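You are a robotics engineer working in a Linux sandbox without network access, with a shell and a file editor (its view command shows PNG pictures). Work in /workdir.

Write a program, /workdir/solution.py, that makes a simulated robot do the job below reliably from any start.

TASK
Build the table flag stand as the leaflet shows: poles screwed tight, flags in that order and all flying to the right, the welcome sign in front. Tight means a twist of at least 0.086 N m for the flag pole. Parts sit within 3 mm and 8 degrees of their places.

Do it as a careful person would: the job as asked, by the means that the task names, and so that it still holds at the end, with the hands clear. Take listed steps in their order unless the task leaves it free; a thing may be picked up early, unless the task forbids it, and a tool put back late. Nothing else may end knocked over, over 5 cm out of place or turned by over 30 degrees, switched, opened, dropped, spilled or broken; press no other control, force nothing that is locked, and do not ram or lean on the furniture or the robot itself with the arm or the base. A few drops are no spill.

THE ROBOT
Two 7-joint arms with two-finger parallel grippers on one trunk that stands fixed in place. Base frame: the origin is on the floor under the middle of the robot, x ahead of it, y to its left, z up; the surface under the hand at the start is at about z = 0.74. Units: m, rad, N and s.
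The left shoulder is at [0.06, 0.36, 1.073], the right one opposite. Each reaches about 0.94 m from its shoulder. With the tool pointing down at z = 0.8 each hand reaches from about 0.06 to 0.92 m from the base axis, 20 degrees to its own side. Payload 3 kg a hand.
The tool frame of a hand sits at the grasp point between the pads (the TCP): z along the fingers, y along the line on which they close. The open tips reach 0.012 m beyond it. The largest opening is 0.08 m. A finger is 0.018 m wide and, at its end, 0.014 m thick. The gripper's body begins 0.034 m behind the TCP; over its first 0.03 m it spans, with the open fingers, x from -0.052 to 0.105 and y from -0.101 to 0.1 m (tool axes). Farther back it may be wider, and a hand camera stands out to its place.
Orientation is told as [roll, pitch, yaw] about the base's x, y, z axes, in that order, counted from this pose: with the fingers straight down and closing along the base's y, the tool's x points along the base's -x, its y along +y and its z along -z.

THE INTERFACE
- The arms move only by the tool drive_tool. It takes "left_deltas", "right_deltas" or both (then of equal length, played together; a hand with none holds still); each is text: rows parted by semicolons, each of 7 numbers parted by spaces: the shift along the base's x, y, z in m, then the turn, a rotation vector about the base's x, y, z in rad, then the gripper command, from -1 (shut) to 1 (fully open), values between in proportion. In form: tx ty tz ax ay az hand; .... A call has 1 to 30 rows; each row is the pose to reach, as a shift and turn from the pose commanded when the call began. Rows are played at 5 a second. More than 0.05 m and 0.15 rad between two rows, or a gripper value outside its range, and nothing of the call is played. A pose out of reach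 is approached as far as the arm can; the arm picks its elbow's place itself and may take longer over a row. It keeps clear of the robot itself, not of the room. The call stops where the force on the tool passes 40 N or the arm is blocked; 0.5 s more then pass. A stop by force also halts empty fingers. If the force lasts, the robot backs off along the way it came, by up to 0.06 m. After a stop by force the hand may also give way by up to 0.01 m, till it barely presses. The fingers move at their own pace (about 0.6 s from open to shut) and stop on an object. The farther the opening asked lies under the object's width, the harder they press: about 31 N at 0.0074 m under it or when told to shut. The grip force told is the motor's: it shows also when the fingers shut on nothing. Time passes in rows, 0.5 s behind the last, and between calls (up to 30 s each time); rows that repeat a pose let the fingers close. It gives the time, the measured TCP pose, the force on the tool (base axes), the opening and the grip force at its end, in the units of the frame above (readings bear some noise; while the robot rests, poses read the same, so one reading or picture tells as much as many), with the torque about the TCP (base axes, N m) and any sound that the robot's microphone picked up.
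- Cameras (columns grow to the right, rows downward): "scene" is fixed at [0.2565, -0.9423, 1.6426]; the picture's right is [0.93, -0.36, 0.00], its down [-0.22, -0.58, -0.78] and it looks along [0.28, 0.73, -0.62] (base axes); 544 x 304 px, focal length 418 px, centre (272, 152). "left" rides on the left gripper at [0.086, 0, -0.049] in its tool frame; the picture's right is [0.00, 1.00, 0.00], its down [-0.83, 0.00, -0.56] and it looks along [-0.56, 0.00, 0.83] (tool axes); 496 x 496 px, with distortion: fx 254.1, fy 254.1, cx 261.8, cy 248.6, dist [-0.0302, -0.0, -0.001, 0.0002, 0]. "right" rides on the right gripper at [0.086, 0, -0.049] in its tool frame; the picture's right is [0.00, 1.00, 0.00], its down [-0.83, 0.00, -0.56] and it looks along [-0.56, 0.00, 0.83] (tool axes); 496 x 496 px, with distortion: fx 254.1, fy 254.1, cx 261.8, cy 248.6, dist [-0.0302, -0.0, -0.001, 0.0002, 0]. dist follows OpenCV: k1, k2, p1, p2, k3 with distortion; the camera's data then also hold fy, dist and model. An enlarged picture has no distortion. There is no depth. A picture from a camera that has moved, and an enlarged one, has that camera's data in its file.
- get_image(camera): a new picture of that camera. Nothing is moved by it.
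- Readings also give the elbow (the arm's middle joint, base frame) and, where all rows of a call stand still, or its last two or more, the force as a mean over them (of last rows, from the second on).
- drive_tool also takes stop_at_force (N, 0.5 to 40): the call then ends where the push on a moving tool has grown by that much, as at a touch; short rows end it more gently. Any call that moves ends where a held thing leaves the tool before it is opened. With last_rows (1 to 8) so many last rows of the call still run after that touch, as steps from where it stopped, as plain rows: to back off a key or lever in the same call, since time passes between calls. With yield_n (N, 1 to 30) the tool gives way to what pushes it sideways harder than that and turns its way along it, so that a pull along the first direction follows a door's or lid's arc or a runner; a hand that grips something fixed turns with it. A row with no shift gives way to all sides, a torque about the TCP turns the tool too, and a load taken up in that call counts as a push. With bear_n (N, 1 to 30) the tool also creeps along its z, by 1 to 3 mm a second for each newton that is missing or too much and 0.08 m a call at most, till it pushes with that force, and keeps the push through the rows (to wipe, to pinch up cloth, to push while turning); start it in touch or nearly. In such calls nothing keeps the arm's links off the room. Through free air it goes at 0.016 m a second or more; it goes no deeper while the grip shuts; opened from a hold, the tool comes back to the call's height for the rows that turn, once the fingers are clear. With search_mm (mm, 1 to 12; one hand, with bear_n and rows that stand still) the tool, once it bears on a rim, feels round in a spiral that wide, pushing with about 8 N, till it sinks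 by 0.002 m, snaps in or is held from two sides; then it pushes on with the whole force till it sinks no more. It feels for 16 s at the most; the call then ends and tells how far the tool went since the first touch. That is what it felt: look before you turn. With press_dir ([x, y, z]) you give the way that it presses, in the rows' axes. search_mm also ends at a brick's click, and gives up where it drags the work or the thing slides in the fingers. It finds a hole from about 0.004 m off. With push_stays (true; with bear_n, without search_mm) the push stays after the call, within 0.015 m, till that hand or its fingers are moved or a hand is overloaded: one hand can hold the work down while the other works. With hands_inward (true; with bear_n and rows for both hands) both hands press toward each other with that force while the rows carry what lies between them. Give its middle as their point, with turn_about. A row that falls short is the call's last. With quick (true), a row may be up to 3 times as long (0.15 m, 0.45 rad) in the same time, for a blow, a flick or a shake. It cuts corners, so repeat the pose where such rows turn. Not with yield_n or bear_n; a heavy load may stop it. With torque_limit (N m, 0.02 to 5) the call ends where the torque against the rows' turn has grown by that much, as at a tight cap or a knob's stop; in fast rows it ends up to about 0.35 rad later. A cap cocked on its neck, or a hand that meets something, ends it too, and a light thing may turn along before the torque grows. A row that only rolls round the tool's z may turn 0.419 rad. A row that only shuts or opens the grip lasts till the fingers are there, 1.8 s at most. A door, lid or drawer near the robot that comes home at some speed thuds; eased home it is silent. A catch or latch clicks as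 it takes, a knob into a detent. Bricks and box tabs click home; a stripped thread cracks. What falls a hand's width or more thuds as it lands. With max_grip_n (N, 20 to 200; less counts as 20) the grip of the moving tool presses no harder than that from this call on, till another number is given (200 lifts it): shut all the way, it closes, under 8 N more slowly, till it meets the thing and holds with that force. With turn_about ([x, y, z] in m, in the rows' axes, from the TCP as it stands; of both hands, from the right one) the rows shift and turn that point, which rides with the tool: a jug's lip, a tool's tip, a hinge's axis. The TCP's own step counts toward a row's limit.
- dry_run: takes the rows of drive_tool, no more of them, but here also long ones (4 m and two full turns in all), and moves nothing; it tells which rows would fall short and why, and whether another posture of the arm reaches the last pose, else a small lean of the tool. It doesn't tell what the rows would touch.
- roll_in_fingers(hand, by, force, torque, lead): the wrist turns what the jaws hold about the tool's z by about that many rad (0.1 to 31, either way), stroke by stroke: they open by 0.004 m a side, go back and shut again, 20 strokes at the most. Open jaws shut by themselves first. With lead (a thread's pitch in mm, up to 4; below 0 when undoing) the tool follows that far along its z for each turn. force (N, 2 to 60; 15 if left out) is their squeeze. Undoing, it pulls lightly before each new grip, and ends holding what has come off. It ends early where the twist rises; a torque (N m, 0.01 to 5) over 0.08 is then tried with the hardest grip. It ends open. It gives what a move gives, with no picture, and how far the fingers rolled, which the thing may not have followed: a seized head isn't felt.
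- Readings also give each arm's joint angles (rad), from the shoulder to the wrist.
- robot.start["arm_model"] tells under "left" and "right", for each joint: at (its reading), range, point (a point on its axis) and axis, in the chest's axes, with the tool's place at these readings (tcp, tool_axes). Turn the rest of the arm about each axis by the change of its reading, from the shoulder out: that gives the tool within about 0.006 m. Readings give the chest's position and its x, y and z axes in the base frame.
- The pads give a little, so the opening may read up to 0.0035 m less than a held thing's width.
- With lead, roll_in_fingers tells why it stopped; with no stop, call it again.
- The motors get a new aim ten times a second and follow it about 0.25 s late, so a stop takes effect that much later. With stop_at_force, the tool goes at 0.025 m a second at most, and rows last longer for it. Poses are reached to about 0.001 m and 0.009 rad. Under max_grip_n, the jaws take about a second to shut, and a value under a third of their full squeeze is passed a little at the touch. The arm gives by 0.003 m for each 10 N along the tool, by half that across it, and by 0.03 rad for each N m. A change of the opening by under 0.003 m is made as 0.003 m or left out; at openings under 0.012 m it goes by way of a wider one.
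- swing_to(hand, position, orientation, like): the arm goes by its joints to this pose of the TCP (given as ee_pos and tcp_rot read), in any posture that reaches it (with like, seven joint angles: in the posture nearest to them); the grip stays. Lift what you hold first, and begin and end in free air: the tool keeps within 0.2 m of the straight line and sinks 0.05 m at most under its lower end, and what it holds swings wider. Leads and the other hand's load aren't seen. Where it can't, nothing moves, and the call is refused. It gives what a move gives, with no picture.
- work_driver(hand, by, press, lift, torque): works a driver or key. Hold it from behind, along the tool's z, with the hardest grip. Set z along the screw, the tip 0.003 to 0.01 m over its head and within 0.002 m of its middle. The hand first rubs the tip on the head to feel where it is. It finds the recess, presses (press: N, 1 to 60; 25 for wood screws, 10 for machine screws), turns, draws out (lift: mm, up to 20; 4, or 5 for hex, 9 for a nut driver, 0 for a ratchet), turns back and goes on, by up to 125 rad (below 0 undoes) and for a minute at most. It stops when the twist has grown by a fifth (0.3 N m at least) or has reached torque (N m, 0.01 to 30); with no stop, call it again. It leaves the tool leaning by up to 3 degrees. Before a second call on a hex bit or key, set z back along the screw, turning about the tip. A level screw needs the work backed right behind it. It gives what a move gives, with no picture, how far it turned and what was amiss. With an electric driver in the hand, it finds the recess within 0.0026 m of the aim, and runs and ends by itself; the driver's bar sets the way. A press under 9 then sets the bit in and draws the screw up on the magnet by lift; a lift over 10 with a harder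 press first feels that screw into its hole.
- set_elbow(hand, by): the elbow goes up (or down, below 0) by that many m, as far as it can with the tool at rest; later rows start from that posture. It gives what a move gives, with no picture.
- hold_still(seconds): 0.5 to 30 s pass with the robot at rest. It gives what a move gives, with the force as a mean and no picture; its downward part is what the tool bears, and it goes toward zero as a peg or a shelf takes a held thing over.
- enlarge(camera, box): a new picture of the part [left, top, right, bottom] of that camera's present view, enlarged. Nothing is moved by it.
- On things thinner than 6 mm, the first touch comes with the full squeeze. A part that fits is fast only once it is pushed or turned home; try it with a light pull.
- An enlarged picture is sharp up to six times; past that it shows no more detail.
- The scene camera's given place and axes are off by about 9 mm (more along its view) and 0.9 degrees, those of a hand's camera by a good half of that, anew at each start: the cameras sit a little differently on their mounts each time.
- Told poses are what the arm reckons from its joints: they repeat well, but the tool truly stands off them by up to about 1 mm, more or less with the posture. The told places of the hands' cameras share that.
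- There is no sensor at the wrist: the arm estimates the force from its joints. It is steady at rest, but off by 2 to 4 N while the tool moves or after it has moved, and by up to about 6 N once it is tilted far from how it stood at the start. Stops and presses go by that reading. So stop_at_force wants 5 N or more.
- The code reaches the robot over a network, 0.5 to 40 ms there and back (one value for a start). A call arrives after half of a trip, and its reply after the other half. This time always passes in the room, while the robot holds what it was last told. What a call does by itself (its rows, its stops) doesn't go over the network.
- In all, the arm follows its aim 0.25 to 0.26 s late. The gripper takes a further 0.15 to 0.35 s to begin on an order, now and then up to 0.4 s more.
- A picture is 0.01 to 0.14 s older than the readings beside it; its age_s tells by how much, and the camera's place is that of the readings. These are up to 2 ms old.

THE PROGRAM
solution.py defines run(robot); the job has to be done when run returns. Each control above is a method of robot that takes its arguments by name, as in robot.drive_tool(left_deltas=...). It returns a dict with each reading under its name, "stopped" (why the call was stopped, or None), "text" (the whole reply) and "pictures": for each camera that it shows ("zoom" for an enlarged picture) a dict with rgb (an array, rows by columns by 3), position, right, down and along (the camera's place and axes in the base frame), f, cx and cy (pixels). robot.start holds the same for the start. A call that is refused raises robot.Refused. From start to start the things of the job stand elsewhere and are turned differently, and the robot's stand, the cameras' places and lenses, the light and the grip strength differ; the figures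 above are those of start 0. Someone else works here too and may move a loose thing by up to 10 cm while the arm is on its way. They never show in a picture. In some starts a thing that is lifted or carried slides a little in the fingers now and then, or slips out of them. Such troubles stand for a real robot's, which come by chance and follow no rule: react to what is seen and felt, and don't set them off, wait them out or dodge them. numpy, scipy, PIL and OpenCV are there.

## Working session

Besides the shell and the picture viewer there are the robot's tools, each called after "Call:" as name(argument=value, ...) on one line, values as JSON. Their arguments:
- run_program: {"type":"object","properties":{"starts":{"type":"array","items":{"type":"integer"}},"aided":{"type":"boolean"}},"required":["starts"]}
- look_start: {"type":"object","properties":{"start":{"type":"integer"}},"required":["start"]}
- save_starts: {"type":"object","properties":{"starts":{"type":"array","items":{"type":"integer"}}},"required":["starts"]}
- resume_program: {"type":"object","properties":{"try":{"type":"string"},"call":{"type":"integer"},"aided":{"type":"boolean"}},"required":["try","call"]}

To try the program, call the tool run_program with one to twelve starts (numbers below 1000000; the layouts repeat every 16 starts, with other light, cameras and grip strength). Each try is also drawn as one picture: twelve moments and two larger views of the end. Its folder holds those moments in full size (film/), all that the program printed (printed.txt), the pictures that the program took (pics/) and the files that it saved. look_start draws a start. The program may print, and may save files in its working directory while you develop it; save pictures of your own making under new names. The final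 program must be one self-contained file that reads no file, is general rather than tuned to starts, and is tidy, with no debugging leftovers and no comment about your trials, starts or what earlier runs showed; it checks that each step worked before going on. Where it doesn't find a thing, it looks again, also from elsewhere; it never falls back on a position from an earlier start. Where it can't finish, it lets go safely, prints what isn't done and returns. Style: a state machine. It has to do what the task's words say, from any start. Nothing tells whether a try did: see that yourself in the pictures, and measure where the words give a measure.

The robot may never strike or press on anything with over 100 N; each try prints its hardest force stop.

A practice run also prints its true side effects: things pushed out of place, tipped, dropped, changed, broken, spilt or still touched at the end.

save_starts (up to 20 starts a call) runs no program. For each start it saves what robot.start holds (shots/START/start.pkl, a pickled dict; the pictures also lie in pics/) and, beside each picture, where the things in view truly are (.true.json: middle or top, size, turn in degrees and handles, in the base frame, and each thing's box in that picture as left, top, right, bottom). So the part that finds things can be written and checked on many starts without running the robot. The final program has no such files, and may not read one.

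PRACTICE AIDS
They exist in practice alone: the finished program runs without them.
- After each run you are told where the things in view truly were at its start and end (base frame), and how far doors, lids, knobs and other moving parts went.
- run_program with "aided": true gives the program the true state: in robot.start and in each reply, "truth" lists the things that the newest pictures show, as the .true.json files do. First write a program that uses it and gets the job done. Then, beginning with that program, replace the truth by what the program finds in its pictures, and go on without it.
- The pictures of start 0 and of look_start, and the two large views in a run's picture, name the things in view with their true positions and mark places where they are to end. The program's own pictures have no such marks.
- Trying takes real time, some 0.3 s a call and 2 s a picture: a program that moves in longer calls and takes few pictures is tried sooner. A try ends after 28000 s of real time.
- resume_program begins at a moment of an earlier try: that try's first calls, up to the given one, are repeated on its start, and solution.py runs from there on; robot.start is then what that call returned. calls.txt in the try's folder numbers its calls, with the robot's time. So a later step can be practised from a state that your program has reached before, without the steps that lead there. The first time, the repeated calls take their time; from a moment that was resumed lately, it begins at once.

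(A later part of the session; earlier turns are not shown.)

```bash
cd /workdir; cat src/a_head.py src/b_shapes.py src/c_vision.py
```

```text
"""Builds the table flag stand that the leaflet shows.

The program is a state machine (see Job at the end).  Everything is found with the
two hand cameras: a survey gives rough places, and every grasp and every fit is
measured again from close by, by laying a model's outline onto the pictures.
Lengths are in metres unless a name or a comment says mm.
"""
import collections
import itertools
import math

import cv2
import numpy as np
from scipy.optimize import least_squares
from scipy.spatial import ConvexHull, KDTree
from scipy.spatial.transform import Rotation

MM = 0.001
UP = np.array([0.0, 0.0, 1.0])
HANDS = ("left", "right")


# ------------------------------------------------------------------ geometry

def turn(vector):
    """The rotation matrix of a rotation vector."""
    return cv2.Rodrigues(np.asarray(vector, float))[0]


def turn_of(matrix):
    """The rotation vector of a rotation matrix."""
    return Rotation.from_matrix(matrix).as_rotvec()


def yawed(yaw):
    return turn([0.0, 0.0, yaw])


def tool_frame(yaw=0.0, pitch=0.0, roll=0.0):
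    """The tool's axes as columns; with no pitch and roll the fingers point down."""
    return Rotation.from_euler("xyz", [roll, pitch, yaw]).as_matrix() @ np.diag([-1.0, 1.0, -1.0])


def wrap(angle):
    return (angle + math.pi) % (2 * math.pi) - math.pi


def unit(vector):
    return vector / np.linalg.norm(vector)


def flat_distance(a, b):
    return float(np.hypot(a[0] - b[0], a[1] - b[1]))


def at_height(point, z):
    return np.array([point[0], point[1], z], float)


class Pose:
    """A place and a set of axes."""

    def __init__(self, p, R=None):
        self.p = np.array(p, float)
        self.R = np.eye(3) if R is None else np.array(R, float)

    def __call__(self, points):
        return np.asarray(points, float) @ self.R.T + self.p

    def __matmul__(self, other):
        return Pose(self(other.p), self.R @ other.R)

    def inverse(self):
        return Pose(-self.R.T @ self.p, self.R.T)

    def shifted(self, shift):
        return Pose(self.p + shift, self.R)

    def raised(self, height):
        return self.shifted(height * UP)

    def nudged(self, x):
        """Shifted by x[:3] and turned by x[3:], both along its own axes."""
        return self @ Pose(x[:3], turn(x[3:]))

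    @property
    def yaw(self):
        return math.atan2(-self.R[0, 1], self.R[1, 1])

    @property
    def lean(self):
        return math.acos(min(1.0, abs(self.R[2, 2])))



def spun(pose, angle):
    """A pose turned about its own z."""
    return Pose(pose.p, pose.R @ yawed(angle))

# ------------------------------------------------------------------ the parts
# A shape is a list of convex pieces, each given by its corners.

def lathe(*rings, sides=36):
    """A round piece from (radius, height) pairs in mm."""
    a = np.linspace(0, 2 * math.pi, sides, endpoint=False)
    return MM * np.concatenate([np.c_[r * np.cos(a), r * np.sin(a), np.full(sides, z)] for r, z in rings])


def brick(x, y, z):
    """A box from its limits in mm."""
    return MM * np.array(list(itertools.product(x, y, z)), float)


TABLE = 0.74
ROSETTE_HEIGHT = 9 * MM
ROSETTE = [lathe((17, 0), (17, 7.5), (15.5, 9))]
BALL_HEIGHT = 22.8 * MM
FINIAL = [lathe((6.6, 0), (6.6, 14), (4.6, 16)),
          lathe(*[(8 * math.cos(a), 22.8 + 8 * math.sin(a)) for a in np.linspace(-1.5, 1.5, 17)])]
POLE_LENGTH = 185 * MM
SHOULDER_HEIGHT = 115 * MM
POLE = [lathe((8, 0), (8, 28), (6, 32)), lathe((5.9, 32), (5.9, 115)), lathe((2.8, 115), (2.8, 182.6), (1.7, 185))]
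FLAG_HEIGHT = 56 * MM
FLAG = [lathe((5.65, 0), (5.65, 56)), brick((5, 85), (-0.7, 0.7), (0, 56))]
SIGN_HEIGHT = 36 * MM
SIGN = [brick((-60, 60), (-1.5, 1.5), (0, 36))]

# The base's frame lies on its top face: x to the right and y to the back, seen from the front.
BASE = [brick((-190, 190), (-45, 45), (-30, 0))]
BASE_TOP = TABLE + 30 * MM
STUD_HEIGHT = 19.2 * MM
STUD = [lathe((3, 0), (3, 17.4), (2, 19.2))]
STUD_PLACES = MM * np.array([[x, 8.0, 0.0] for x in (-150, -50, 50, 150)])
SLOT_PLACE = MM * np.array([0.0, -31.0, 0.0])
SLOT_DEPTH = 10 * MM
SLOT = [brick((-61, 61), (-2.1, 2.1), (0,))]

BLOCK = [brick((-70, 70), (-70, 70), (-6, 24))]
BLOCK_TOP = TABLE + 30 * MM
BLOCK_FLOOR = TABLE + 6 * MM
BLOCK_HOLES = MM * np.array([[x, y, 0.0] for x in (-35, 35) for y in (-35, 35)])

# The rack's frame lies at the foot of its first flag, with x along the flags and y to the back.
RACK = [brick((-25, 115), (-68, 143), (-16, -2))]
RACK_TOP = TABLE + 16 * MM
PEG_PITCH = 40 * MM
SIGN_IN_RACK = MM * np.array([45.0, -45.0, -10.0])

# Tints as (log red/green, log green/blue), counted from the grey of the table.
FLAG_TINTS = {"green": (-0.75, 0.48), "red": (1.08, 0.08), "yellow": (0.26, 1.42), "blue": (-0.33, -0.56)}

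# ------------------------------------------------------------------ pictures

CAMERA_TILT = math.atan2(0.562, 0.827)
MOUNT = Pose([0.086, 0.0, -0.049], np.array([[0, 1, 0],
                                             [-math.cos(CAMERA_TILT), 0, -math.sin(CAMERA_TILT)],
                                             [-math.sin(CAMERA_TILT), 0, math.cos(CAMERA_TILT)]]).T)


class Camera:
    """What has been learned about one hand's camera."""

    def __init__(self):
        self.mend = np.zeros(6)     # from its told pose to its true one
        self.lift = 0.0             # added to the arm's heights, so that the table is at TABLE
        self.grey = np.zeros(3)     # the tints that it gives to the table


class View:
    """One undistorted picture of a hand camera."""

    def __init__(self, picture, camera, opening=0.08):
        self.rgb = picture["rgb"]
        self.camera = camera
        self.opening = opening
        self.f = picture["f"]
        self.centre = np.array([picture["cx"], picture["cy"]]) - 0.5
        axes = np.array([picture["right"], picture["down"], picture["along"]]).T
        self.told = Pose(picture["position"], Rotation.from_matrix(axes).as_matrix())
        self.size = self.rgb.shape[1], self.rgb.shape[0]

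    @property
    def eye(self):
        return self.told.nudged(self.camera.mend).raised(self.camera.lift)

    @property
    def tool(self):
        return (self.told @ MOUNT.inverse()).raised(self.camera.lift)

    def project(self, points, eye=None):
        eye = eye or self.eye
        q = (np.asarray(points) - eye.p) @ eye.R
        return self.f * q[..., :2] / np.maximum(q[..., 2:], 0.005) + self.centre

    def ray(self, pixel):
        return self.eye.R @ np.r_[(np.asarray(pixel) - self.centre) / self.f, 1.0]

    def on_level(self, pixel, z):
        """Where the ray through a pixel meets the level z."""
        ray, origin = self.ray(pixel), self.eye.p
        return origin + ray * (z - origin[2]) / ray[2]

    def scale(self, point):
        """Pixels per metre at a point."""
        eye = self.eye
        return self.f / max(0.02, (point - eye.p) @ eye.R[:, 2])

    def tints(self, blur=1.0):
        """Maps of log red/green, log green/blue and log brightness, counted from the table's."""
        logs = np.log(cv2.GaussianBlur(self.rgb.astype(np.float32), (0, 0), blur) + 8)
        grey = self.camera.grey.astype(np.float32)
        return logs[..., 0] - logs[..., 1] - grey[0], logs[..., 1] - logs[..., 2] - grey[1], logs[..., 1] - grey[2]

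    def cover(self, pieces):
        """The mask of the pixels that convex pieces (in the base frame) cover."""
        mask = np.zeros(self.rgb.shape[:2], np.uint8)
        for piece in pieces:
            hull = cv2.convexHull(np.clip(self.project(piece), -2e4, 2e4).astype(np.float32))
            cv2.fillConvexPoly(mask, np.round(16 * hull).astype(np.int32), 1, shift=4)
        return mask

    def hand_pieces(self):
        """The fingers and the gripper's body, a little too large, in the base frame."""
        half = self.opening / 2 / MM
        pieces = [brick((-32, 32), (-105, 105), (-45, -33))]
        for side in (-1, 1):
            pieces.append(brick((-10.5, 10.5), side * (half + np.array([-1.5, 16])), (-13, 13.5)))
            pieces.append(np.r_[brick((-11, 11), side * (half + np.array([5, 18])), (-5,)),
                                brick((-13, 13), side * (half + np.array([3, 30])), (-36, -24))])
        tool = self.tool
        return [tool(piece) for piece in pieces]


def ramp(value, low, high):
    return np.clip((value - low) / (high - low), 0, 1)


def brass(a, b, light):
    return np.minimum(b, 1.0)


def steel(a, b, light):
    return -np.minimum(b, 0.4)


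def darkness(a, b, light):
    return -light


def likeness(tint):
    """A feature that is highest where the picture has this tint."""
    return lambda a, b, light: -np.minimum(np.hypot(a - tint[0], b - tint[1]), 0.8)


def outline(view, pieces, hidden, step=3.0):
    """Points along the visible outline of convex pieces: where they are in space, and their normals in the picture."""
    blocked = view.cover(pieces) | hidden
    points, normals = [], []
    for piece in pieces:
        pixels = view.project(piece)
        corners = cv2.convexHull(pixels.astype(np.float32), returnPoints=False)[:, 0]
        following = np.roll(corners, -1)
        edge = pixels[following] - pixels[corners]
        length = np.linalg.norm(edge, axis=1) + 1e-9
        way = np.r_[0, np.cumsum(length)]
        along = np.arange(step / 2, way[-1], max(step, way[-1] / 1500))
        k = np.searchsorted(way, along) - 1
        share = ((along - way[k]) / length[k])[:, None]
        point = piece[corners[k]] * (1 - share) + piece[following[k]] * share
        normal = np.c_[edge[k, 1], -edge[k, 0]] / length[k, None]
        outside = np.round(view.project(point) + 2 * normal).astype(int)
        seen = np.all((outside > 4) & (outside < np.array(view.size) - 5), axis=1)
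        seen[seen] = blocked[outside[seen, 1], outside[seen, 0]] == 0
        points.append(point[seen])
        normals.append(normal[seen])
    return np.concatenate(points), np.concatenate(normals)


def best_overlay(feature, pixels, normals, reach, stretch):
    """An outline's pixels, shifted by up to reach and stretched by up to that share, where they lie best on edges."""
    smooth = cv2.GaussianBlur(cv2.pyrDown(feature), (0, 0), 0.7)
    slope = np.dstack([cv2.Sobel(smooth, -1, 1, 0), cv2.Sobel(smooth, -1, 0, 1)]) / 16
    slope /= np.linalg.norm(slope, axis=2, keepdims=True) + 0.02
    reach = max(1, round(reach / 2))
    border = reach + 60
    slope = cv2.copyMakeBorder(slope, *[border] * 4, cv2.BORDER_CONSTANT)
    offsets = np.arange(-reach, reach + 1) / reach
    dislike = 0.03 * (offsets[:, None] ** 2 + offsets ** 2)
    spokes = pixels - pixels.mean(0)
    count = min(6, int(stretch * np.abs(spokes).max() / 3))
    tries = []
    for share in np.linspace(-1, 1, 2 * count + 1) * bool(count):
        stretched = pixels + share * min(stretch, 0.2) * spokes
        spots = np.round(stretched / 2).astype(int) + border
        low, high = spots.min(0), spots.max(0) + 1
        template = np.zeros((high[1] - low[1], high[0] - low[0], 2), np.float32)
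        np.add.at(template, (spots[:, 1] - low[1], spots[:, 0] - low[0]), -normals / len(normals))
        window = slope[low[1] - reach:high[1] + reach, low[0] - reach:high[0] + reach]
        _, score, _, corner = cv2.minMaxLoc(cv2.matchTemplate(window, template, cv2.TM_CCORR) - dislike)
        tries.append((score - 0.02 * share ** 2, stretched + 2 * (np.array(corner) - reach)))
    return max(tries, key=lambda scored: scored[0])[1]


def nearest_edges(feature, pixels, normals, reach):
    """How far along each normal the feature falls off most steeply, and by how much."""
    steps = np.arange(-reach - 1.5, reach + 1.6, 0.5)
    spots = (pixels[:, None] + normals[:, None] * steps[:, None]).astype(np.float32)
    profile = cv2.remap(feature, spots[..., 0], spots[..., 1], cv2.INTER_CUBIC, borderMode=cv2.BORDER_REPLICATE)
    fall = profile[:, :-4] - profile[:, 4:]
    k = fall[:, 1:-1].argmax(1) + 1
    before, peak, after = (fall[np.arange(len(k)), k + j] for j in (-1, 0, 1))
    return steps[k + 2] + 0.5 * np.clip(0.5 * (before - after) / np.minimum(before - 2 * peak + after, -1e-6), -1, 1), peak


def fit(views, shape, guess, feature, spread, reach, behind=(), pivot=(0, 0, 0)):
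    """Lays a shape's outline onto pictures.

    spread tells how far (mm, mrad) the pose may differ from the guess, along and about the guess's own
    axes through the pivot; reach is how far off the guess may look; behind lists pieces that hide the shape.
    Returns the pose and, of the worst picture, the share of the outline that has an edge under it.
    """
    spread = np.maximum(np.array(spread, float), 1e-3)
    maps = [feature(*view.tints()).astype(np.float32) for view in views]
    eyes = [view.eye for view in views]
    masks = [cv2.dilate(view.cover(view.hand_pieces() + list(behind)), np.ones((7, 7), np.uint8)) for view in views]
    anchor = guess @ Pose(pivot)

    def posed(x):
        return anchor.nudged(x[:6] * spread * MM) @ Pose(pivot).inverse()

    def misfit(x, matches):
        pose = posed(x)
        gaps = [weight * (((view.project(pose(own), eye) - spots) * normals).sum(1) + x[6])
                for view, eye, (own, normals, spots, weight) in zip(views, eyes, matches)]
        return np.concatenate(gaps)

    x, quality = np.zeros(7), 0.0
    for window in (None, 7, 4, 3, 3):
        pose, matches, shares = posed(x), [], []
        for view, picture, mask in zip(views, maps, masks):
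            points, normals = outline(view, [pose(piece) for piece in shape], mask)
            if len(points) < 12:
                return guess, 0.0
            pixels, scale = view.project(points), view.scale(points.mean(0))
            if window is None:
                depth = min(reach, MM * np.linalg.norm(spread[:3] * (view.eye.R[:, 2] @ guess.R)))
                spots = best_overlay(picture, pixels, normals, reach * scale, depth * scale / view.f)
                weight = np.ones(len(pixels))
            else:
                grain = max(1.0, 0.18 * MM * scale)
                offset, strength = nearest_edges(picture, pixels, normals, round(window * grain))
                spots = pixels + normals * offset[:, None]
                miss = (offset - x[6]) / grain
                weight = ramp(strength, 0.02, 0.10) / np.sqrt(1 + (miss / (0.35 * window)) ** 2)
                shares.append(np.mean((strength > 0.04) & (np.abs(miss) < 1.6)))
            matches.append((pose.inverse()(points), normals, spots, weight * min(1.0, 6 / math.sqrt(len(points)))))
        x = least_squares(lambda y: np.r_[misfit(y, matches), y], x, max_nfev=8).x
        quality = min(shares, default=0.0)
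    return posed(x), float(quality)


def calibrate(camera, groups, shape, place):
    """Finds a camera's true place on the hand from pictures of one standing part.

    The pictures of a group share the arm's posture, and so its small error.
    Returns what is left unexplained, in metres; the camera is changed only if that is little.
    """
    middle = np.concatenate(shape).mean(0)
    sights = []
    for number, views in enumerate(groups):
        for view in views:
            pose, quality = fit([view], shape, Pose(place), brass, (30, 30, 10, 0, 0, 0), 25 * MM)
            if quality < 0.6:
                return math.inf
            sights.append((number, view, view.project(pose(middle)), view.scale(place) * MM))

    def misses(x):
        errors = MM * x[9:].reshape(-1, 3)
        return np.concatenate([(view.project(place + middle + MM * x[6:9] + errors[number],
                                             view.told.nudged(MM * x[:6])) - pixel) / scale
                               for number, view, pixel, scale in sights])

    weights = np.r_[[1 / 8] * 3, [1 / 12] * 3, 1 / 30, 1 / 30, 1 / 5, [1 / 0.2] * (3 * len(groups))]
    x = least_squares(lambda y: np.r_[misses(y) / 0.07, y * weights], np.zeros(len(weights))).x
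    left_over = MM * np.abs(misses(x)).max()
    if left_over < 0.6 * MM:
        camera.mend, camera.lift = MM * x[:6], -MM * x[8]
    return left_over
```

```bash
cd /workdir; cat src/d_survey.py src/e_arm.py src/f_room.py
```

```text
# ------------------------------------------------------------------ the survey

class Survey:
    """Pictures of the whole table, fused into maps seen from above, one level at a time."""

    CELL = 2.5 * MM
    CORNER = np.array([0.22, -0.70])
    SIZE = (360, 620)

    def __init__(self, views):
        self.views = views
        self.tints = [view.tints(0.7) for view in views]
        self.clear = [1 - cv2.dilate(view.cover(view.hand_pieces()), np.ones((31, 31), np.uint8)) for view in views]
        self.x, self.y = (self.CORNER[k] + self.CELL * index for k, index in enumerate(np.indices(self.SIZE)))

    def hide(self, pieces):
        """Leaves out what these pieces cover, so that tall things cast no ghosts."""
        for view, clear in zip(self.views, self.clear):
            clear[cv2.dilate(view.cover(pieces), np.ones((9, 9), np.uint8)) > 0] = 0

    def level(self, z, *memberships):
        """For each membership function, its mean over the pictures that show each cell at height z."""
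        cells = np.dstack([self.x, self.y, np.full(self.SIZE, z)])
        sums = np.zeros((len(memberships) + 1,) + self.SIZE, np.float32)
        for view, tints, clear in zip(self.views, self.tints, self.clear):
            u, v = np.moveaxis(np.clip(view.project(cells), -9, 999).astype(np.float32), 2, 0)
            nearness = (0.3 ** 2 / ((cells - view.eye.p) ** 2).sum(2)) ** 2
            weight = cv2.remap(clear, u, v, cv2.INTER_NEAREST) * nearness
            sums[-1] += weight
            for k, membership in enumerate(memberships):
                sums[k] += weight * cv2.remap(membership(*tints).astype(np.float32), u, v, cv2.INTER_LINEAR)
        return sums[:-1] / (sums[-1] + 1e-4)

    def mean_over(self, level, inside, radius, yaw=0.0):
        """A map's mean round each cell, over the offsets (x, y in a frame turned by yaw) that inside accepts."""
        n = round(radius / self.CELL)
        dx, dy = (np.indices((2 * n + 1, 2 * n + 1)) - n) * self.CELL
        kernel = inside(dx * math.cos(yaw) + dy * math.sin(yaw), dy * math.cos(yaw) - dx * math.sin(yaw))
        return cv2.filter2D(level, -1, (kernel / kernel.sum()).astype(np.float32), borderType=cv2.BORDER_CONSTANT)

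    def over_ring(self, level, inner, outer):
        return self.mean_over(level, lambda x, y: (np.hypot(x, y) >= inner) & (np.hypot(x, y) <= outer), outer)

    def peak(self, score):
        cell = np.unravel_index(score.argmax(), score.shape)
        return np.array([self.x[cell], self.y[cell], TABLE]), float(score[cell])

    def best_pose(self, score_map, yaws):
        """The pose and the score of the highest peak of score_map(yaw)."""
        yaw = max(yaws, key=lambda angle: score_map(angle).max())
        yaw = max(yaw + np.radians(np.arange(-3, 3.1, 1)), key=lambda angle: score_map(angle).max())
        place, value = self.peak(score_map(yaw))
        return Pose(place, yawed(yaw)), value

    def slab(self, inner, outer, half_x, half_y, yaw):
        """How well a rectangle round each cell holds the map inner and is framed by the map outer."""
        def grown(by):
            return lambda x, y: (np.abs(x) < half_x + by) & (np.abs(y) < half_y + by)

        radius = math.hypot(half_x, half_y) + 0.03
        frame = self.mean_over(outer, lambda x, y: grown(0.018)(x, y) & ~grown(0.002)(x, y), radius, yaw)
        return self.mean_over(inner, grown(0), radius, yaw) * (0.2 + frame)

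    def loose_parts(self):
        """The rosettes and the standing finials on the bare table, as lists of places."""
        found = []
        taken = np.zeros(self.SIZE, bool)
        for z, core, ring in ((TABLE + 7 * MM, 13 * MM, (23 * MM, 30 * MM)), (TABLE + 21 * MM, 5 * MM, (15 * MM, 22 * MM))):
            metal, bare = self.level(z, is_brass, is_table)
            score = self.over_ring(metal, 0, core) * ramp(self.over_ring(bare, *ring), 0.3, 0.75)
            places = []
            while len(places) < 6:
                place, value = self.peak(np.where(taken, 0, score))
                if value < (0.62 if core > 0.01 else 0.4):
                    break
                places.append(place)
                taken |= np.hypot(self.x - place[0], self.y - place[1]) < core + 14 * MM
            found.append(places)
        return found

    def base(self):
        wood, bare, light = self.level(BASE_TOP, is_dark_wood, is_table, lambda a, b, light: light)
        pose, value = self.best_pose(lambda yaw: self.slab(wood, bare, 0.19, 0.045, yaw), np.radians(np.arange(0, 180, 6)))
        if value < 0.5:
            return None
        pose = Pose(at_height(pose.p, BASE_TOP), pose.R)

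        def slot_depth(candidate):
            across = SLOT_PLACE[1] + MM * np.arange(-12, 11, 2.0)
            points = candidate(np.array([[(x, y, 0) for x in np.linspace(-0.05, 0.05, 21)] for y in across]))
            cells = ((points[..., :2] - self.CORNER) / self.CELL).astype(np.float32)
            profile = cv2.remap(light, cells[..., 1], cells[..., 0], cv2.INTER_LINEAR).mean(1)
            return np.max(np.minimum(profile[:-6], profile[6:]) - profile[3:-3])

        return max(pose, Pose(pose.p, pose.R @ yawed(math.pi)), key=slot_depth)

    def block(self):
        """The block that holds the poles, and the places of the poles that stand in it."""
        wood, bare = self.level(BLOCK_TOP, is_light_wood, is_table)
        metal = np.minimum(*(self.level(BLOCK_TOP + height, is_brass)[0] for height in (0.015, 0.04)))

        def score(yaw):
            feet = self.mean_over(metal, lambda x, y: np.hypot(np.abs(x) - 0.035, np.abs(y) - 0.035) < 0.006, 0.06, yaw)
            return self.slab(wood, bare, 0.07, 0.07, yaw) * (1 + 2 * feet)

        pose, value = self.best_pose(score, np.radians(np.arange(-45, 45, 6)))
        if value < 0.8:
            return None, []
        pose = Pose(at_height(pose.p, BLOCK_FLOOR), pose.R)
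        return pose, [place for place in pose(BLOCK_HOLES)
                      if metal[np.hypot(self.x - place[0], self.y - place[1]) < 0.008].max() > 0.6]

    def flags(self):
        """The flags in the rack, by colour: the foot of the sleeve, with x toward the free end."""
        members = [lambda a, b, light, tint=tint: ramp(np.hypot(a - tint[0], b - tint[1]), 0.5, 0.3)
                   for tint in FLAG_TINTS.values()]
        high = self.level(RACK_TOP + FLAG_HEIGHT - 4 * MM, *members)
        over = self.level(RACK_TOP + FLAG_HEIGHT + 14 * MM, *members)
        maps = dict(zip(FLAG_TINTS, high * (1 - 0.8 * over)))
        anchor, _ = self.peak(self.over_ring(maps["green"], 0, 0.05) * self.over_ring(maps["red"], 0, 0.1))
        near = np.hypot(self.x - anchor[0], self.y - anchor[1]) < 0.18

        def panels(yaw):
            return {colour: self.peak(near * self.mean_over(
                level, lambda x, y: (np.abs(x) < 0.045) & (np.abs(y) < 0.004), 0.046, yaw)) for colour, level in maps.items()}

        yaw = max(np.radians(np.arange(-150, -29, 3)), key=lambda angle: sum(v for _, v in panels(angle).values()))
        return {colour: Pose(at_height(place, RACK_TOP), yawed(yaw)) @ Pose([-39.5 * MM, 0, 0])
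                for colour, (place, value) in panels(yaw).items() if value > 0.2}

    def clutter(self, known):
        """Points on the rims of whatever else borders on the bare table, leaving out what is near the known points."""
        bare = cv2.GaussianBlur(self.level(TABLE, is_table)[0], (0, 0), 1.5) > 0.45
        marks = np.ones(self.SIZE, np.uint8)
        cells = np.clip(np.round((known[:, :2] - self.CORNER) / self.CELL).astype(int), 0, np.array(self.SIZE) - 1)
        marks[cells[:, 0], cells[:, 1]] = 0
        explained = cv2.distanceTransform(marks, cv2.DIST_L2, 5) * self.CELL < 0.03
        other = cv2.morphologyEx((~bare & ~explained).astype(np.uint8), cv2.MORPH_CLOSE, np.ones((7, 7), np.uint8))
        count, labels, stats, _ = cv2.connectedComponentsWithStats(other)
        large = (stats[:, cv2.CC_STAT_AREA] > 1500) & (np.arange(count) > 0)
        other = large[labels].astype(np.uint8)
        rim = (other > cv2.erode(other, np.ones((3, 3), np.uint8)))
        cells = np.unique(np.argwhere(rim) // 4, axis=0) * 4 + 1.5
        return np.array([(*(self.CORNER + self.CELL * cell), z) for cell in cells for z in TABLE + np.arange(0.01, 0.14, 0.02)])


def is_table(a, b, light):
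    return ramp(np.hypot(a, 0.7 * b), 0.16, 0.08) * ramp(light, 0.34, 0.24)


def is_brass(a, b, light):
    return ramp(b, 0.3, 0.55) * ramp(np.abs(a - 0.2), 0.5, 0.35)


def is_dark_wood(a, b, light):
    return ramp(a, 0.06, 0.14) * ramp(b - a, 0.1, 0.02) * ramp(a, 0.8, 0.6)


def is_light_wood(a, b, light):
    return ramp(a, 0.08, 0.15) * ramp(b, 0.15, 0.25) * ramp(b - a, -0.02, 0.06)


def table_tint(views):
    """The tints that a camera gives to the table: the commonest ones in the middle of the work area."""
    cells = np.array([(x, y, TABLE) for x in np.arange(0.35, 0.85, 0.01) for y in np.arange(-0.25, 0.45, 0.01)])
    samples = []
    for view in views:
        u, v = np.round(view.project(cells)).astype(int).T
        seen = (u >= 0) & (u < view.size[0]) & (v >= 0) & (v < 0.7 * view.size[1])
        samples.append(np.dstack(view.tints(2.0))[v[seen], u[seen]] + view.camera.grey)
    samples = np.concatenate(samples)
    tint = np.median(samples, 0)
    for radius in (0.15, 0.08):
        tint = np.median(samples[np.linalg.norm((samples - tint)[:, :2], axis=1) < radius], 0)
    return tint


# ------------------------------------------------------------------ the arms

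class Trouble(Exception):
    """A step did not go as it should; the job looks again and has another try."""


class Arm:
    """One arm with its gripper and its camera.  Its poses are told in the frame that the camera sees."""

    TRAVEL, NEAR, GENTLE, CREEP = 40 * MM, 15 * MM, 4 * MM, 1 * MM      # lengths of a row
    OPEN = 0.08

    def __init__(self, robot, name):
        self.robot, self.name = robot, name
        self.side = 1 if name == "left" else -1
        self.shoulder = np.array([0.06, 0.36 * self.side, 1.073])
        self.camera = Camera()
        self.skew = np.zeros(6)     # from the told pose of the tool to the one that its camera is told at
        self.asked = self.OPEN      # the opening last asked for
        self.reply = robot.start

    def reading(self, key):
        return np.array(self.reply[f"{self.name}_{key}"], float)

    @property
    def told(self):
        roll, pitch, yaw = self.reading("tcp_rot")
        return Pose(self.reading("ee_pos"), tool_frame(yaw, pitch, roll))

    @property
    def pose(self):
        told = self.told
        return Pose(told.p + self.skew[:3], turn(self.skew[3:]) @ told.R).raised(self.camera.lift)

    @property
    def opening(self):
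        return float(self.reading("opening"))

    # -------- reach

    def azimuth(self, point):
        return math.atan2(point[1] - self.shoulder[1], point[0] - self.shoulder[0])

    def twist(self, pose):
        """A pose's tilt (a rotation vector) and how far its last joint is from the middle of its range."""
        axis = np.cross(-UP, pose.R[:, 2])
        tilt = axis / (np.linalg.norm(axis) + 1e-12) * math.acos(np.clip(-pose.R[2, 2], -1, 1))
        yaw = Pose(pose.p, turn(-tilt) @ pose.R).yaw
        return tilt, wrap(yaw - self.azimuth(pose.p) + self.side * math.pi / 4)

    def twisted(self, point, tilt, twist):
        return Pose(point, turn(tilt) @ tool_frame(twist + self.azimuth(point) - self.side * math.pi / 4))

    def wrist(self, pose):
        """The flange's axis at the height of the wrist, and the wrist's centre."""
        along = pose.R[:, 2]
        flange = pose.p - 0.207 * along
        inward = self.shoulder - flange
        return flange, flange + 0.088 * unit(inward - (inward @ along) * along)

    def slack(self, pose):
        """How much farther the arm could stretch at this pose."""
        return 0.712 - np.linalg.norm(self.wrist(pose)[1] - self.shoulder)

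    def pulled_in(self, pose):
        """The pose, moved level toward the shoulder as far as it takes to reach it with ease."""
        inward = unit(at_height(self.shoulder - pose.p, 0))
        for _ in range(60):
            if self.slack(pose) > 4 * MM:
                break
            pose = pose.shifted(5 * MM * inward)
        return pose

    # -------- moving

    def line(self, start, goal, step):
        """The poses of the rows along a straight line, turning the way that the last joint can."""
        (tilt, twist), (last_tilt, last_twist) = self.twist(start), self.twist(goal)
        first_yaw, last_yaw = twist + self.azimuth(start.p), last_twist + self.azimuth(goal.p)
        angle = abs(last_yaw - first_yaw) + np.linalg.norm(last_tilt - tilt)
        count = max(1, math.ceil(np.linalg.norm(goal.p - start.p) / step - 1e-6), math.ceil(angle / 0.13))
        poses = []
        for share in np.arange(1, count + 1) / count:
            point = start.p + share * (goal.p - start.p)
            poses.append(self.twisted(point, tilt + share * (last_tilt - tilt),
                                      first_yaw + share * (last_yaw - first_yaw) - self.azimuth(point)))
        return poses

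    def rows(self, start, poses):
        grip = 2 * self.asked / self.OPEN - 1
        return "; ".join(" ".join(f"{value:.6f}" for value in (*(pose.p - start.p), *turn_of(pose.R @ start.R.T), grip))
                         for pose in poses)

    def play(self, poses, **options):
        """Drives through the poses; returns why it was stopped, or None."""
        start = self.pose
        for first in range(0, len(poses), 22):
            batch = poses[first:first + 22]
            self.reply = self.robot.drive_tool(**{f"{self.name}_deltas": self.rows(start, batch)}, **options)
            if self.reply["stopped"]:
                return self.reply["stopped"]
            start = batch[-1]
        return None

    def follow(self, poses, **options):
        """Drives through poses that should be free."""
        goal = poses[-1]
        stop = self.play(poses + [goal], **options)
        if not stop and 2.5 * MM < np.linalg.norm(self.pose.p - goal.p) < 25 * MM:
            stop = self.play(self.line(self.pose, goal, self.NEAR) + [goal], **options)
        if stop or np.linalg.norm(self.pose.p - goal.p) > 5 * MM:
            raise Trouble(f"the {self.name} arm did not arrive ({stop or 'it fell short'})")

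    def move(self, goal, step=NEAR, **options):
        self.follow(self.line(self.pose, goal, step), **options)

    def settle(self, goal, within=0.4 * MM, point=(0, 0, 0)):
        """Corrects what the last move has left at a point of the tool; by halves, since small moves overshoot."""
        for _ in range(4):
            pose = self.pose
            angle = turn_of(goal.R @ pose.R.T)
            if np.linalg.norm((goal(point) - pose(point)) * (1, 1, 0.5)) < within and np.linalg.norm(angle) < 0.008:
                return
            self.move(Pose(pose.p + 0.6 * (goal.p - pose.p), turn(0.6 * angle) @ pose.R))

    def feel(self, shift, step=CREEP, force=7):
        """Goes straight on until it touches something; returns whether it did."""
        start = self.pose
        return self.play(self.line(start, start.shifted(shift), step), stop_at_force=force) is not None

    def jaws(self, opening, **options):
        self.asked = opening
        self.play([self.pose] * 5, **options)

    def can_follow(self, poses):
        """Asks the robot whether it could drive along these poses."""
        spots = poses[::-math.ceil(len(poses) / 30)][::-1]
        answer = self.robot.dry_run(**{f"{self.name}_deltas": self.rows(self.pose, spots)})
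        return not answer.get(f"{self.name} hand would fall short")

    # -------- looking

    def picture(self, box):
        picture = self.robot.enlarge(camera=self.name, box=[round(edge) for edge in box])["pictures"]["zoom"]
        view = View(picture, self.camera, self.opening)
        tool, told = view.told @ MOUNT.inverse(), self.told
        self.skew = np.r_[tool.p - told.p, turn_of(tool.R @ told.R.T)]
        return view

    def look(self, points, margin):
        """A picture of some points and what lies within the margin round them."""
        seen = (self.pose @ MOUNT).nudged(self.camera.mend).inverse()(np.atleast_2d(points))
        depth = np.maximum(seen[:, 2:], 0.02)
        pixels, rim = 254 * seen[:, :2] / depth + (262, 249), 254 * margin / depth
        low, high = (pixels - rim).min(0), (pixels + rim).max(0)
        half = np.clip((high - low).max() / 2, 42, 247)
        middle = np.clip((low + high) / 2, half, 495 - half)
        return self.picture([*(middle - half), *(middle + half)])


# ------------------------------------------------------------------ keeping clear

def skin(shape, spacing=6 * MM):
    """Points all over a shape's surface."""
    points = []
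    for piece in shape:
        for corners in piece[ConvexHull(piece, qhull_options="QJ").simplices]:
            count = math.ceil(np.linalg.norm(corners - np.roll(corners, 1, 0), axis=1).max() / spacing * 1.5)
            shares = np.array([(i, j, count - i - j) for i in range(count + 1) for j in range(count + 1 - i)]) / count
            points.append(shares @ corners)
    points = np.concatenate(points)
    points = points[np.argsort(-points[:, 2])]
    return points[np.unique(np.floor(points / spacing), axis=0, return_index=True)[1]]


BODY_BOXES = MM * np.array([[(-24, -101, -70), (24, 101, -34)], [(-31, -102, -135), (31, 102, -70)],
                            [(-52, -18, -90), (-20, 18, -41)], [(24, -9, -100), (75, 9, -55)],
                            [(70, -17, -88), (108, 17, -40)]])


def finger_boxes(opening):
    inner = opening / 2 / MM
    boxes = np.array([[(-9, inner, -12), (9, inner + 14, 12)], [(-11, inner, -34), (11, inner + 26, -12)]])
    return MM * np.concatenate([boxes, np.sort(boxes * (1, -1, 1), axis=1)])


def box_gap(pose, boxes, points):
    """The least distance from boxes in the tool's frame to the points and to the table."""
    own = pose.inverse()(points)
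    gap = min(np.linalg.norm(own - np.clip(own, low, high), axis=1).min(initial=1.0) for low, high in boxes)
    return min(gap, pose.p[2] + (boxes * pose.R[2]).min(1).sum(1).min() - TABLE)


def link_gap(arm, pose, points):
    """The least distance from the wrist and the forearm to the points."""
    flange, wrist = arm.wrist(pose)
    along, span = pose.R[:, 2], wrist - arm.shoulder
    length = np.linalg.norm(span)
    share = (0.327 ** 2 - 0.393 ** 2 + length ** 2) / (2 * length)
    elbow = arm.shoulder + share * span / length + math.sqrt(max(0.0, 0.327 ** 2 - share ** 2)) * unit(
        UP - span[2] * span / length ** 2)
    left = np.cross(along, unit(wrist - flange))
    fork = 0.55 * wrist + 0.45 * elbow
    rods = [(flange + 0.07 * along, flange - 0.04 * along, 0.048), (flange, wrist, 0.052), (fork, elbow, 0.062),
            (wrist + 0.08 * left, fork + 0.03 * left, 0.05)]
    gaps = []
    for a, b, radius in rods:
        share = np.clip((points - a) @ (b - a) / ((b - a) @ (b - a)), 0, 1)
        gaps.append(np.linalg.norm(points - a - share[:, None] * (b - a), axis=1).min(initial=1.0) - radius)
    return min(gaps)


def effort(arm, poses, opening, points):
    """How awkward it is for an arm to take these poses among the points: the worst one counts, inf if it can't."""
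    worst = 0.0
    twists = [arm.twist(pose) for pose in poses]
    slacks = [arm.slack(pose) for pose in poses]
    if min(slacks) < 0 or max(slacks) > 0.45 or max(abs(twist) for _, twist in twists) > 2.5:
        return math.inf
    for pose, (tilt, twist), slack in zip(poses, twists, slacks):
        distance = np.linalg.norm(points - pose.p, axis=1)
        near = points[distance < 0.2]
        body = min(box_gap(pose, BODY_BOXES, near), link_gap(arm, pose, points[points[:, 2] > TABLE + 0.05]))
        fingers = box_gap(pose, finger_boxes(opening), near)
        if body < 3 * MM or fingers < 0.5 * MM:
            return math.inf
        worst = max(worst, 3 * math.exp(-body / 0.012) + math.exp(-fingers / 0.005) + math.exp(-slack / 0.012)
                    + 0.04 * twist ** 2 + np.linalg.norm(tilt))
    return worst
```

```bash
cd /workdir; cat src/g_scene.py src/h_plan.py
```

```text
# ------------------------------------------------------------------ what stands where

SHAPES = {"base": BASE, "block": BLOCK, "rack": RACK, "stud": STUD, "rosette": ROSETTE, "pole": POLE, "flag": FLAG,
          "finial": FINIAL, "sign": SIGN}
FIXTURES = ("base", "block", "rack")
ROUND = ("rosette", "pole", "finial")
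SKINS = {kind: skin(shape, (10 if kind in FIXTURES else 6) * MM) for kind, shape in SHAPES.items()}

# Heights over the base's top: where a part's foot ends up, and the top of what it goes onto.
FINIAL_DEPTH = 12 * MM
SEATS = {"stud": 0.0, "rosette": 0.0, "pole": ROSETTE_HEIGHT, "flag": ROSETTE_HEIGHT + SHOULDER_HEIGHT,
         "finial": ROSETTE_HEIGHT + POLE_LENGTH - FINIAL_DEPTH}
ENTRIES = {"rosette": STUD_HEIGHT, "pole": STUD_HEIGHT, "flag": ROSETTE_HEIGHT + POLE_LENGTH,
           "finial": ROSETTE_HEIGHT + POLE_LENGTH}
POSTS = range(len(STUD_PLACES))


class Thing:
    """Something on the table, with the pose that it was last seen in."""

    def __init__(self, kind, pose, colour=None, post=None):
        self.kind, self.pose, self.colour = kind, pose, colour
        self.post = post        # once it is mounted: the number of its stud, from the left
        self.fetched = False    # whether it has been brought nearer

    @property
    def shape(self):
        return SHAPES[self.kind]

    @property
    def pieces(self):
        return [self.pose(piece) for piece in self.shape]

    @property
    def points(self):
        return self.pose(SKINS[self.kind])

    @property
    def feature(self):
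        """What sets it off from its background."""
        return likeness(FLAG_TINTS[self.colour]) if self.colour else steel if self.kind == "sign" else brass

    @property
    def golden(self):
        return self.kind in ("stud", "rosette", "pole", "finial") or self.colour == "yellow"


class Scene:
    def __init__(self):
        self.things = []
        self.clutter = np.zeros((0, 3))

    def find(self, kind, post=None):
        return next((thing for thing in self.things if (thing.kind, thing.post) == (kind, post)), None)

    def loose(self, *kinds):
        return [thing for thing in self.things if thing.kind in kinds and thing.post is None]

    def on_post(self, post):
        return [thing for thing in self.things if thing.post == post]

    def empty_posts(self, kind):
        return [post for post in POSTS if not self.find(kind, post)]

    def seat(self, kind, post):
        """The pose that a part is to end in."""
        return Pose(at_height(self.find("stud", post).pose.p, BASE_TOP + SEATS[kind]), self.find("base").pose.R)

    def points(self, *left_out):
        return np.concatenate([self.clutter] + [thing.points for thing in self.things if thing not in left_out])

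    def points_later(self, *left_out):
        """The points that will be there once the poles stand on the base, with their flags and finials."""
        stand = [self.seat(kind, post)(SKINS[kind]) for kind in ("pole", "flag", "finial") for post in POSTS]
        return np.concatenate([self.points(*left_out, *self.loose("rosette", "pole", "flag"))] + stand)


# ------------------------------------------------------------------ planning
# A grip is the pose of the tool in the frame of the part that it holds.

YAWS = np.radians(np.arange(0, 360, 15))
WIDE = {"rosette": 50 * MM, "pole": 26 * MM, "flag": 24 * MM, "finial": 32 * MM, "sign": 20 * MM}
CRUISE = TABLE + 0.26       # whatever is above this height passes over everything
EASY = 2.0                  # an effort below this leaves room to spare


def grip_for(kind, yaw=0.0, pitch=0.0, along=0.0):
    tips = 12 * MM * math.cos(pitch) + 9 * MM * abs(math.sin(pitch))
    height = {"rosette": tips + 2 * MM, "pole": POLE_LENGTH - 16 * MM, "flag": FLAG_HEIGHT - 4 * MM,
              "finial": BALL_HEIGHT, "sign": SIGN_HEIGHT - 1 * MM}[kind]
    return Pose([along, 0, height], tool_frame(yaw, pitch))


def fitting_grips(kind):
    """The upright grips in which a part can be fitted."""
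    return [grip_for(kind, yaw) for yaw in ((0,) if kind in ROUND else (0, math.pi))]


def fetching_grips(kind):
    """Grips that only serve to bring a part nearer: leaning ones, and for a flag those on its panel."""
    pitches = np.radians([0, 15, 25, 35, 45, -15, -25])
    if kind != "flag":
        return [grip_for(kind, 0, pitch) for pitch in pitches]
    return [grip_for(kind, *way) for way in itertools.product((0, math.pi), pitches, (0, 0.03, 0.05, 0.07))]


def holds(kind, pose, grip):
    """The poses in which the tool can hold a part that has this pose; a round part may be turned."""
    return [spun(pose, yaw) @ grip for yaw in (YAWS if kind in ROUND else (0,))]


def overhead(arm, pose, hang):
    """Where the tool cruises above a pose, with something that hangs this far below it."""
    return arm.pulled_in(Pose(at_height(pose.p, max(pose.p[2], CRUISE + hang)), pose.R))


def column(arm, pose, rise=0.05, hang=0.06):
    """Some of the poses on the way down to a pose, whose last part is plumb."""
    low = pose.raised(rise)
    way = overhead(arm, low, hang).p - low.p
    return [pose, pose.raised(rise / 2), low] + [low.shifted(share * way) for share in (0.2, 0.45, 0.7)]


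def cheapest(rated, nothing=(math.inf, None)):
    return min(rated, key=lambda item: item[0], default=nothing)


def easiest(arm, poses, opening, points, rise=0.05):
    """Of some poses of the tool, the one that is easiest to come down to, after its effort."""
    return cheapest((effort(arm, column(arm, pose, rise), opening, points), pose) for pose in poses if arm.slack(pose) > 0)


def withdrawn(pose, distance):
    """A leaning tool's pose, drawn back on the level."""
    return pose.shifted(-distance * unit(at_height(pose.R[:, 2], 0)))


def pushing(flag_pose, axes, gap):
    """The pose in which shut fingers stand this far behind a flag's panel."""
    corners = brick((-9, 9), (-14, 14), (0, 12)) @ axes.T
    return Pose(flag_pose([0.06, gap - (corners @ flag_pose.R[:, 1]).min(), FLAG_HEIGHT]), axes)


# How a part is to be taken.  It goes to its post, or only nearer if that is None;
# swing tells how far a flag has to be pushed round on its peg first.
Plan = collections.namedtuple("Plan", "cost arm thing grasp post swing", defaults=[None] * 4 + [0.0])
NO_PLAN = Plan(math.inf)


class Planner:
    def __init__(self, scene, arms):
        self.scene, self.arms = scene, arms

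    def grasp(self, arm, thing, grip, points):
        """The easiest pose of the tool for taking a part, after its effort."""
        if thing.kind == "flag":
            points = np.r_[points, thing.points]
        return easiest(arm, holds(thing.kind, thing.pose, grip), WIDE[thing.kind], points)

    def delivery(self, arm, kind, grip, post, part=None):
        """The easiest pose of the tool with a part just over its seat, after its effort."""
        points = self.scene.points(part, *self.scene.on_post(post))
        poses = holds(kind, self.scene.seat(kind, post).raised(3 * MM), grip)
        return easiest(arm, poses, WIDE[kind], points, ENTRIES[kind] - SEATS[kind] + 20 * MM)

    def direct(self, things, post):
        """The best plan to take one of some like parts straight to a post."""
        plans, kind = [], things[0].kind
        for arm, grip in itertools.product(self.arms, fitting_grips(kind)):
            delivery = self.delivery(arm, kind, grip, post)[0]
            for thing in things if delivery < math.inf else ():
                cost, grasp = self.grasp(arm, thing, grip, self.scene.points(thing))
                # Parts far to the right go first, while there are posts that the right arm reaches.
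                first = 4 * (thing.pose.p[1] - min(other.pose.p[1] for other in things)) if kind != "pole" else 0.0
                plans.append(Plan(cost + delivery + min(first, 1.5), arm, thing, grasp, post))
        return cheapest(plans, NO_PLAN)

    def swings(self, thing):
        """The angles by which a flag in the rack can be swung toward the robot without striking anything."""
        rack = self.scene.find("rack")
        if thing.kind != "flag" or thing.pose.p[2] < RACK_TOP - 5 * MM:
            return []
        points = self.scene.points(thing, rack)
        points = points[np.linalg.norm(points - thing.pose.p, axis=1) < 0.13]
        free = []
        for swing in wrap(rack.pose.yaw - thing.pose.yaw - np.radians([20, 35, 50, 62, 74])):
            own = spun(thing.pose, swing).inverse()(points)
            if np.linalg.norm(own - np.clip(own, (0, 0, 0), (0.085, 0, FLAG_HEIGHT)), axis=1).min(initial=1) < 9 * MM:
                break
            free += [swing] if swing < -0.2 else []
        return free

    def fetch(self, things):
        """The best plan to bring one of some parts nearer."""
        plans = []
        for thing in things:
            points = self.scene.points(thing)
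            for swing in [0.0] + self.swings(thing):
                swung = Thing(thing.kind, spun(thing.pose, swing))
                for arm, grip in itertools.product(self.arms, fetching_grips(thing.kind)):
                    cost, grasp = self.grasp(arm, swung, grip, points)
                    plans.append(Plan(cost + 15 * grip.p[0] + 0.7 * bool(swing), arm, thing, grasp, None, swing))
        return cheapest(plans, NO_PLAN)

    def next_move(self, things, post):
        """A plan that brings one of the parts to a post, or else nearer to it."""
        plan = self.direct(things, post)
        if plan.cost > 2 * EASY:
            fetch = self.fetch([thing for thing in things if not thing.fetched])
            if fetch.cost + 1.0 < plan.cost:
                return fetch
        if plan.cost == math.inf:
            raise Trouble(f"no arm can bring a {things[0].kind} to its post")
        return plan

    def hemmed_in(self):
        """The finials that the erected poles would keep the arms from."""
        return [thing for thing in self.scene.loose("finial") if not thing.fetched and all(
            self.grasp(arm, thing, grip_for("finial"), self.scene.points_later(thing))[0] > EASY for arm in self.arms)]

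    def free_spots(self, thing):
        """Places on the bare table between the arms, the best first."""
        points = np.concatenate([self.scene.points(thing), self.scene.points_later(thing)])[:, :2]
        spots = [np.array([x, y, TABLE]) for x in np.arange(0.35, 0.72, 0.03) for y in np.arange(-0.3, 0.46, 0.03)]
        rooms = [np.linalg.norm(points - spot[:2], axis=1).min() for spot in spots]
        order = np.argsort([abs(spot[1]) + 0.5 * abs(spot[0] - 0.42) - 3 * min(room, 0.08) for spot, room in zip(spots, rooms)])
        return [spots[k] for k in order if rooms[k] > 0.04]

    def put_down(self, arm, thing, grip, post):
        """The pose in which a held part is best left on the table, to go on from there with ease."""
        kind, now = thing.kind, self.scene.points(thing)
        then = self.scene.points_later(thing) if kind == "finial" else now
        takers = [(taker, taking) for taker in self.arms for taking in fitting_grips(kind)]
        if kind == "flag":
            takers = [way for way in takers if self.delivery(way[0], kind, way[1], post, thing)[0] < 1.5 * EASY]
        best = math.inf, None
        for spot in self.free_spots(thing)[:60]:
            poses = [spun(Pose(spot), yaw) for yaw in YAWS]
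            rated = [(easiest(arm, [pose @ grip], WIDE[kind], now)[0], pose) for pose in poses]
            for cost, pose in sorted(rated, key=lambda item: item[0])[:1 if kind in ROUND else 8]:
                there = Thing(kind, pose)
                if cost < best[0] and KDTree(now).query(there.points)[0].min() > 0.02:
                    onward = [self.grasp(taker, there, taking, then)[0] for taker, taking in takers]
                    best = cheapest([best, (max(cost - 0.5, (max if kind in ROUND else min)(onward, default=9)), pose)])
            if best[0] < EASY:
                break
        if best[1] is None:
            raise Trouble(f"there is no room to put a {kind} down")
        return best[1]

    def swing_stroke(self, flag, swing):
        """The arm that pushes a flag round on its peg, and its poses."""
        points, rated = self.scene.points(flag), []
        for arm, yaw, pitch in itertools.product(self.arms, YAWS, np.radians([0, 15, 30, -15, -25])):
            axes = tool_frame(yaw, pitch)
            poses = [pushing(flag.pose, axes, 7 * MM)]
            poses += [pushing(spun(flag.pose, angle), axes, 0.0) for angle in np.linspace(0, swing, 11)]
            cost = easiest(arm, poses[:1], 0.0, np.r_[points, flag.points])[0]
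            if cost < math.inf:
                rated.append((max(cost, effort(arm, poses[6:7] + column(arm, poses[-1]), 0.0, points)), arm, poses))
        cost, arm, poses = cheapest(rated, (math.inf, None, None))
        if cost == math.inf:
            raise Trouble("no arm can swing a flag round")
        return arm, poses

    def wrench_stroke(self, arm, pole):
        """The poses of a tightening stroke, with the tool leaning far enough for its body to pass the pole's tip."""
        point, points = pole.pose.p + (SHOULDER_HEIGHT - 12 * MM) * UP, self.scene.points(pole)
        rated = []
        for yaw in arm.azimuth(point) + np.radians(np.arange(-90, 121, 15)):
            stroke = [Pose(point, tool_frame(yaw - angle, -1.1)) for angle in np.arange(0, 0.41, 0.05)]
            cost = effort(arm, stroke[::4] + column(arm, withdrawn(stroke[0], 0.06)), 30 * MM, points)
            rated.append((cost + 0.3 * abs(yaw - 0.2 - arm.azimuth(point)), stroke))
        for cost, stroke in sorted(rated, key=lambda item: item[0]):
            if cost < math.inf and arm.can_follow(arm.line(arm.pose, stroke[0], Arm.TRAVEL) + stroke):
                return stroke
        raise Trouble("there is no room to tighten a pole")
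```

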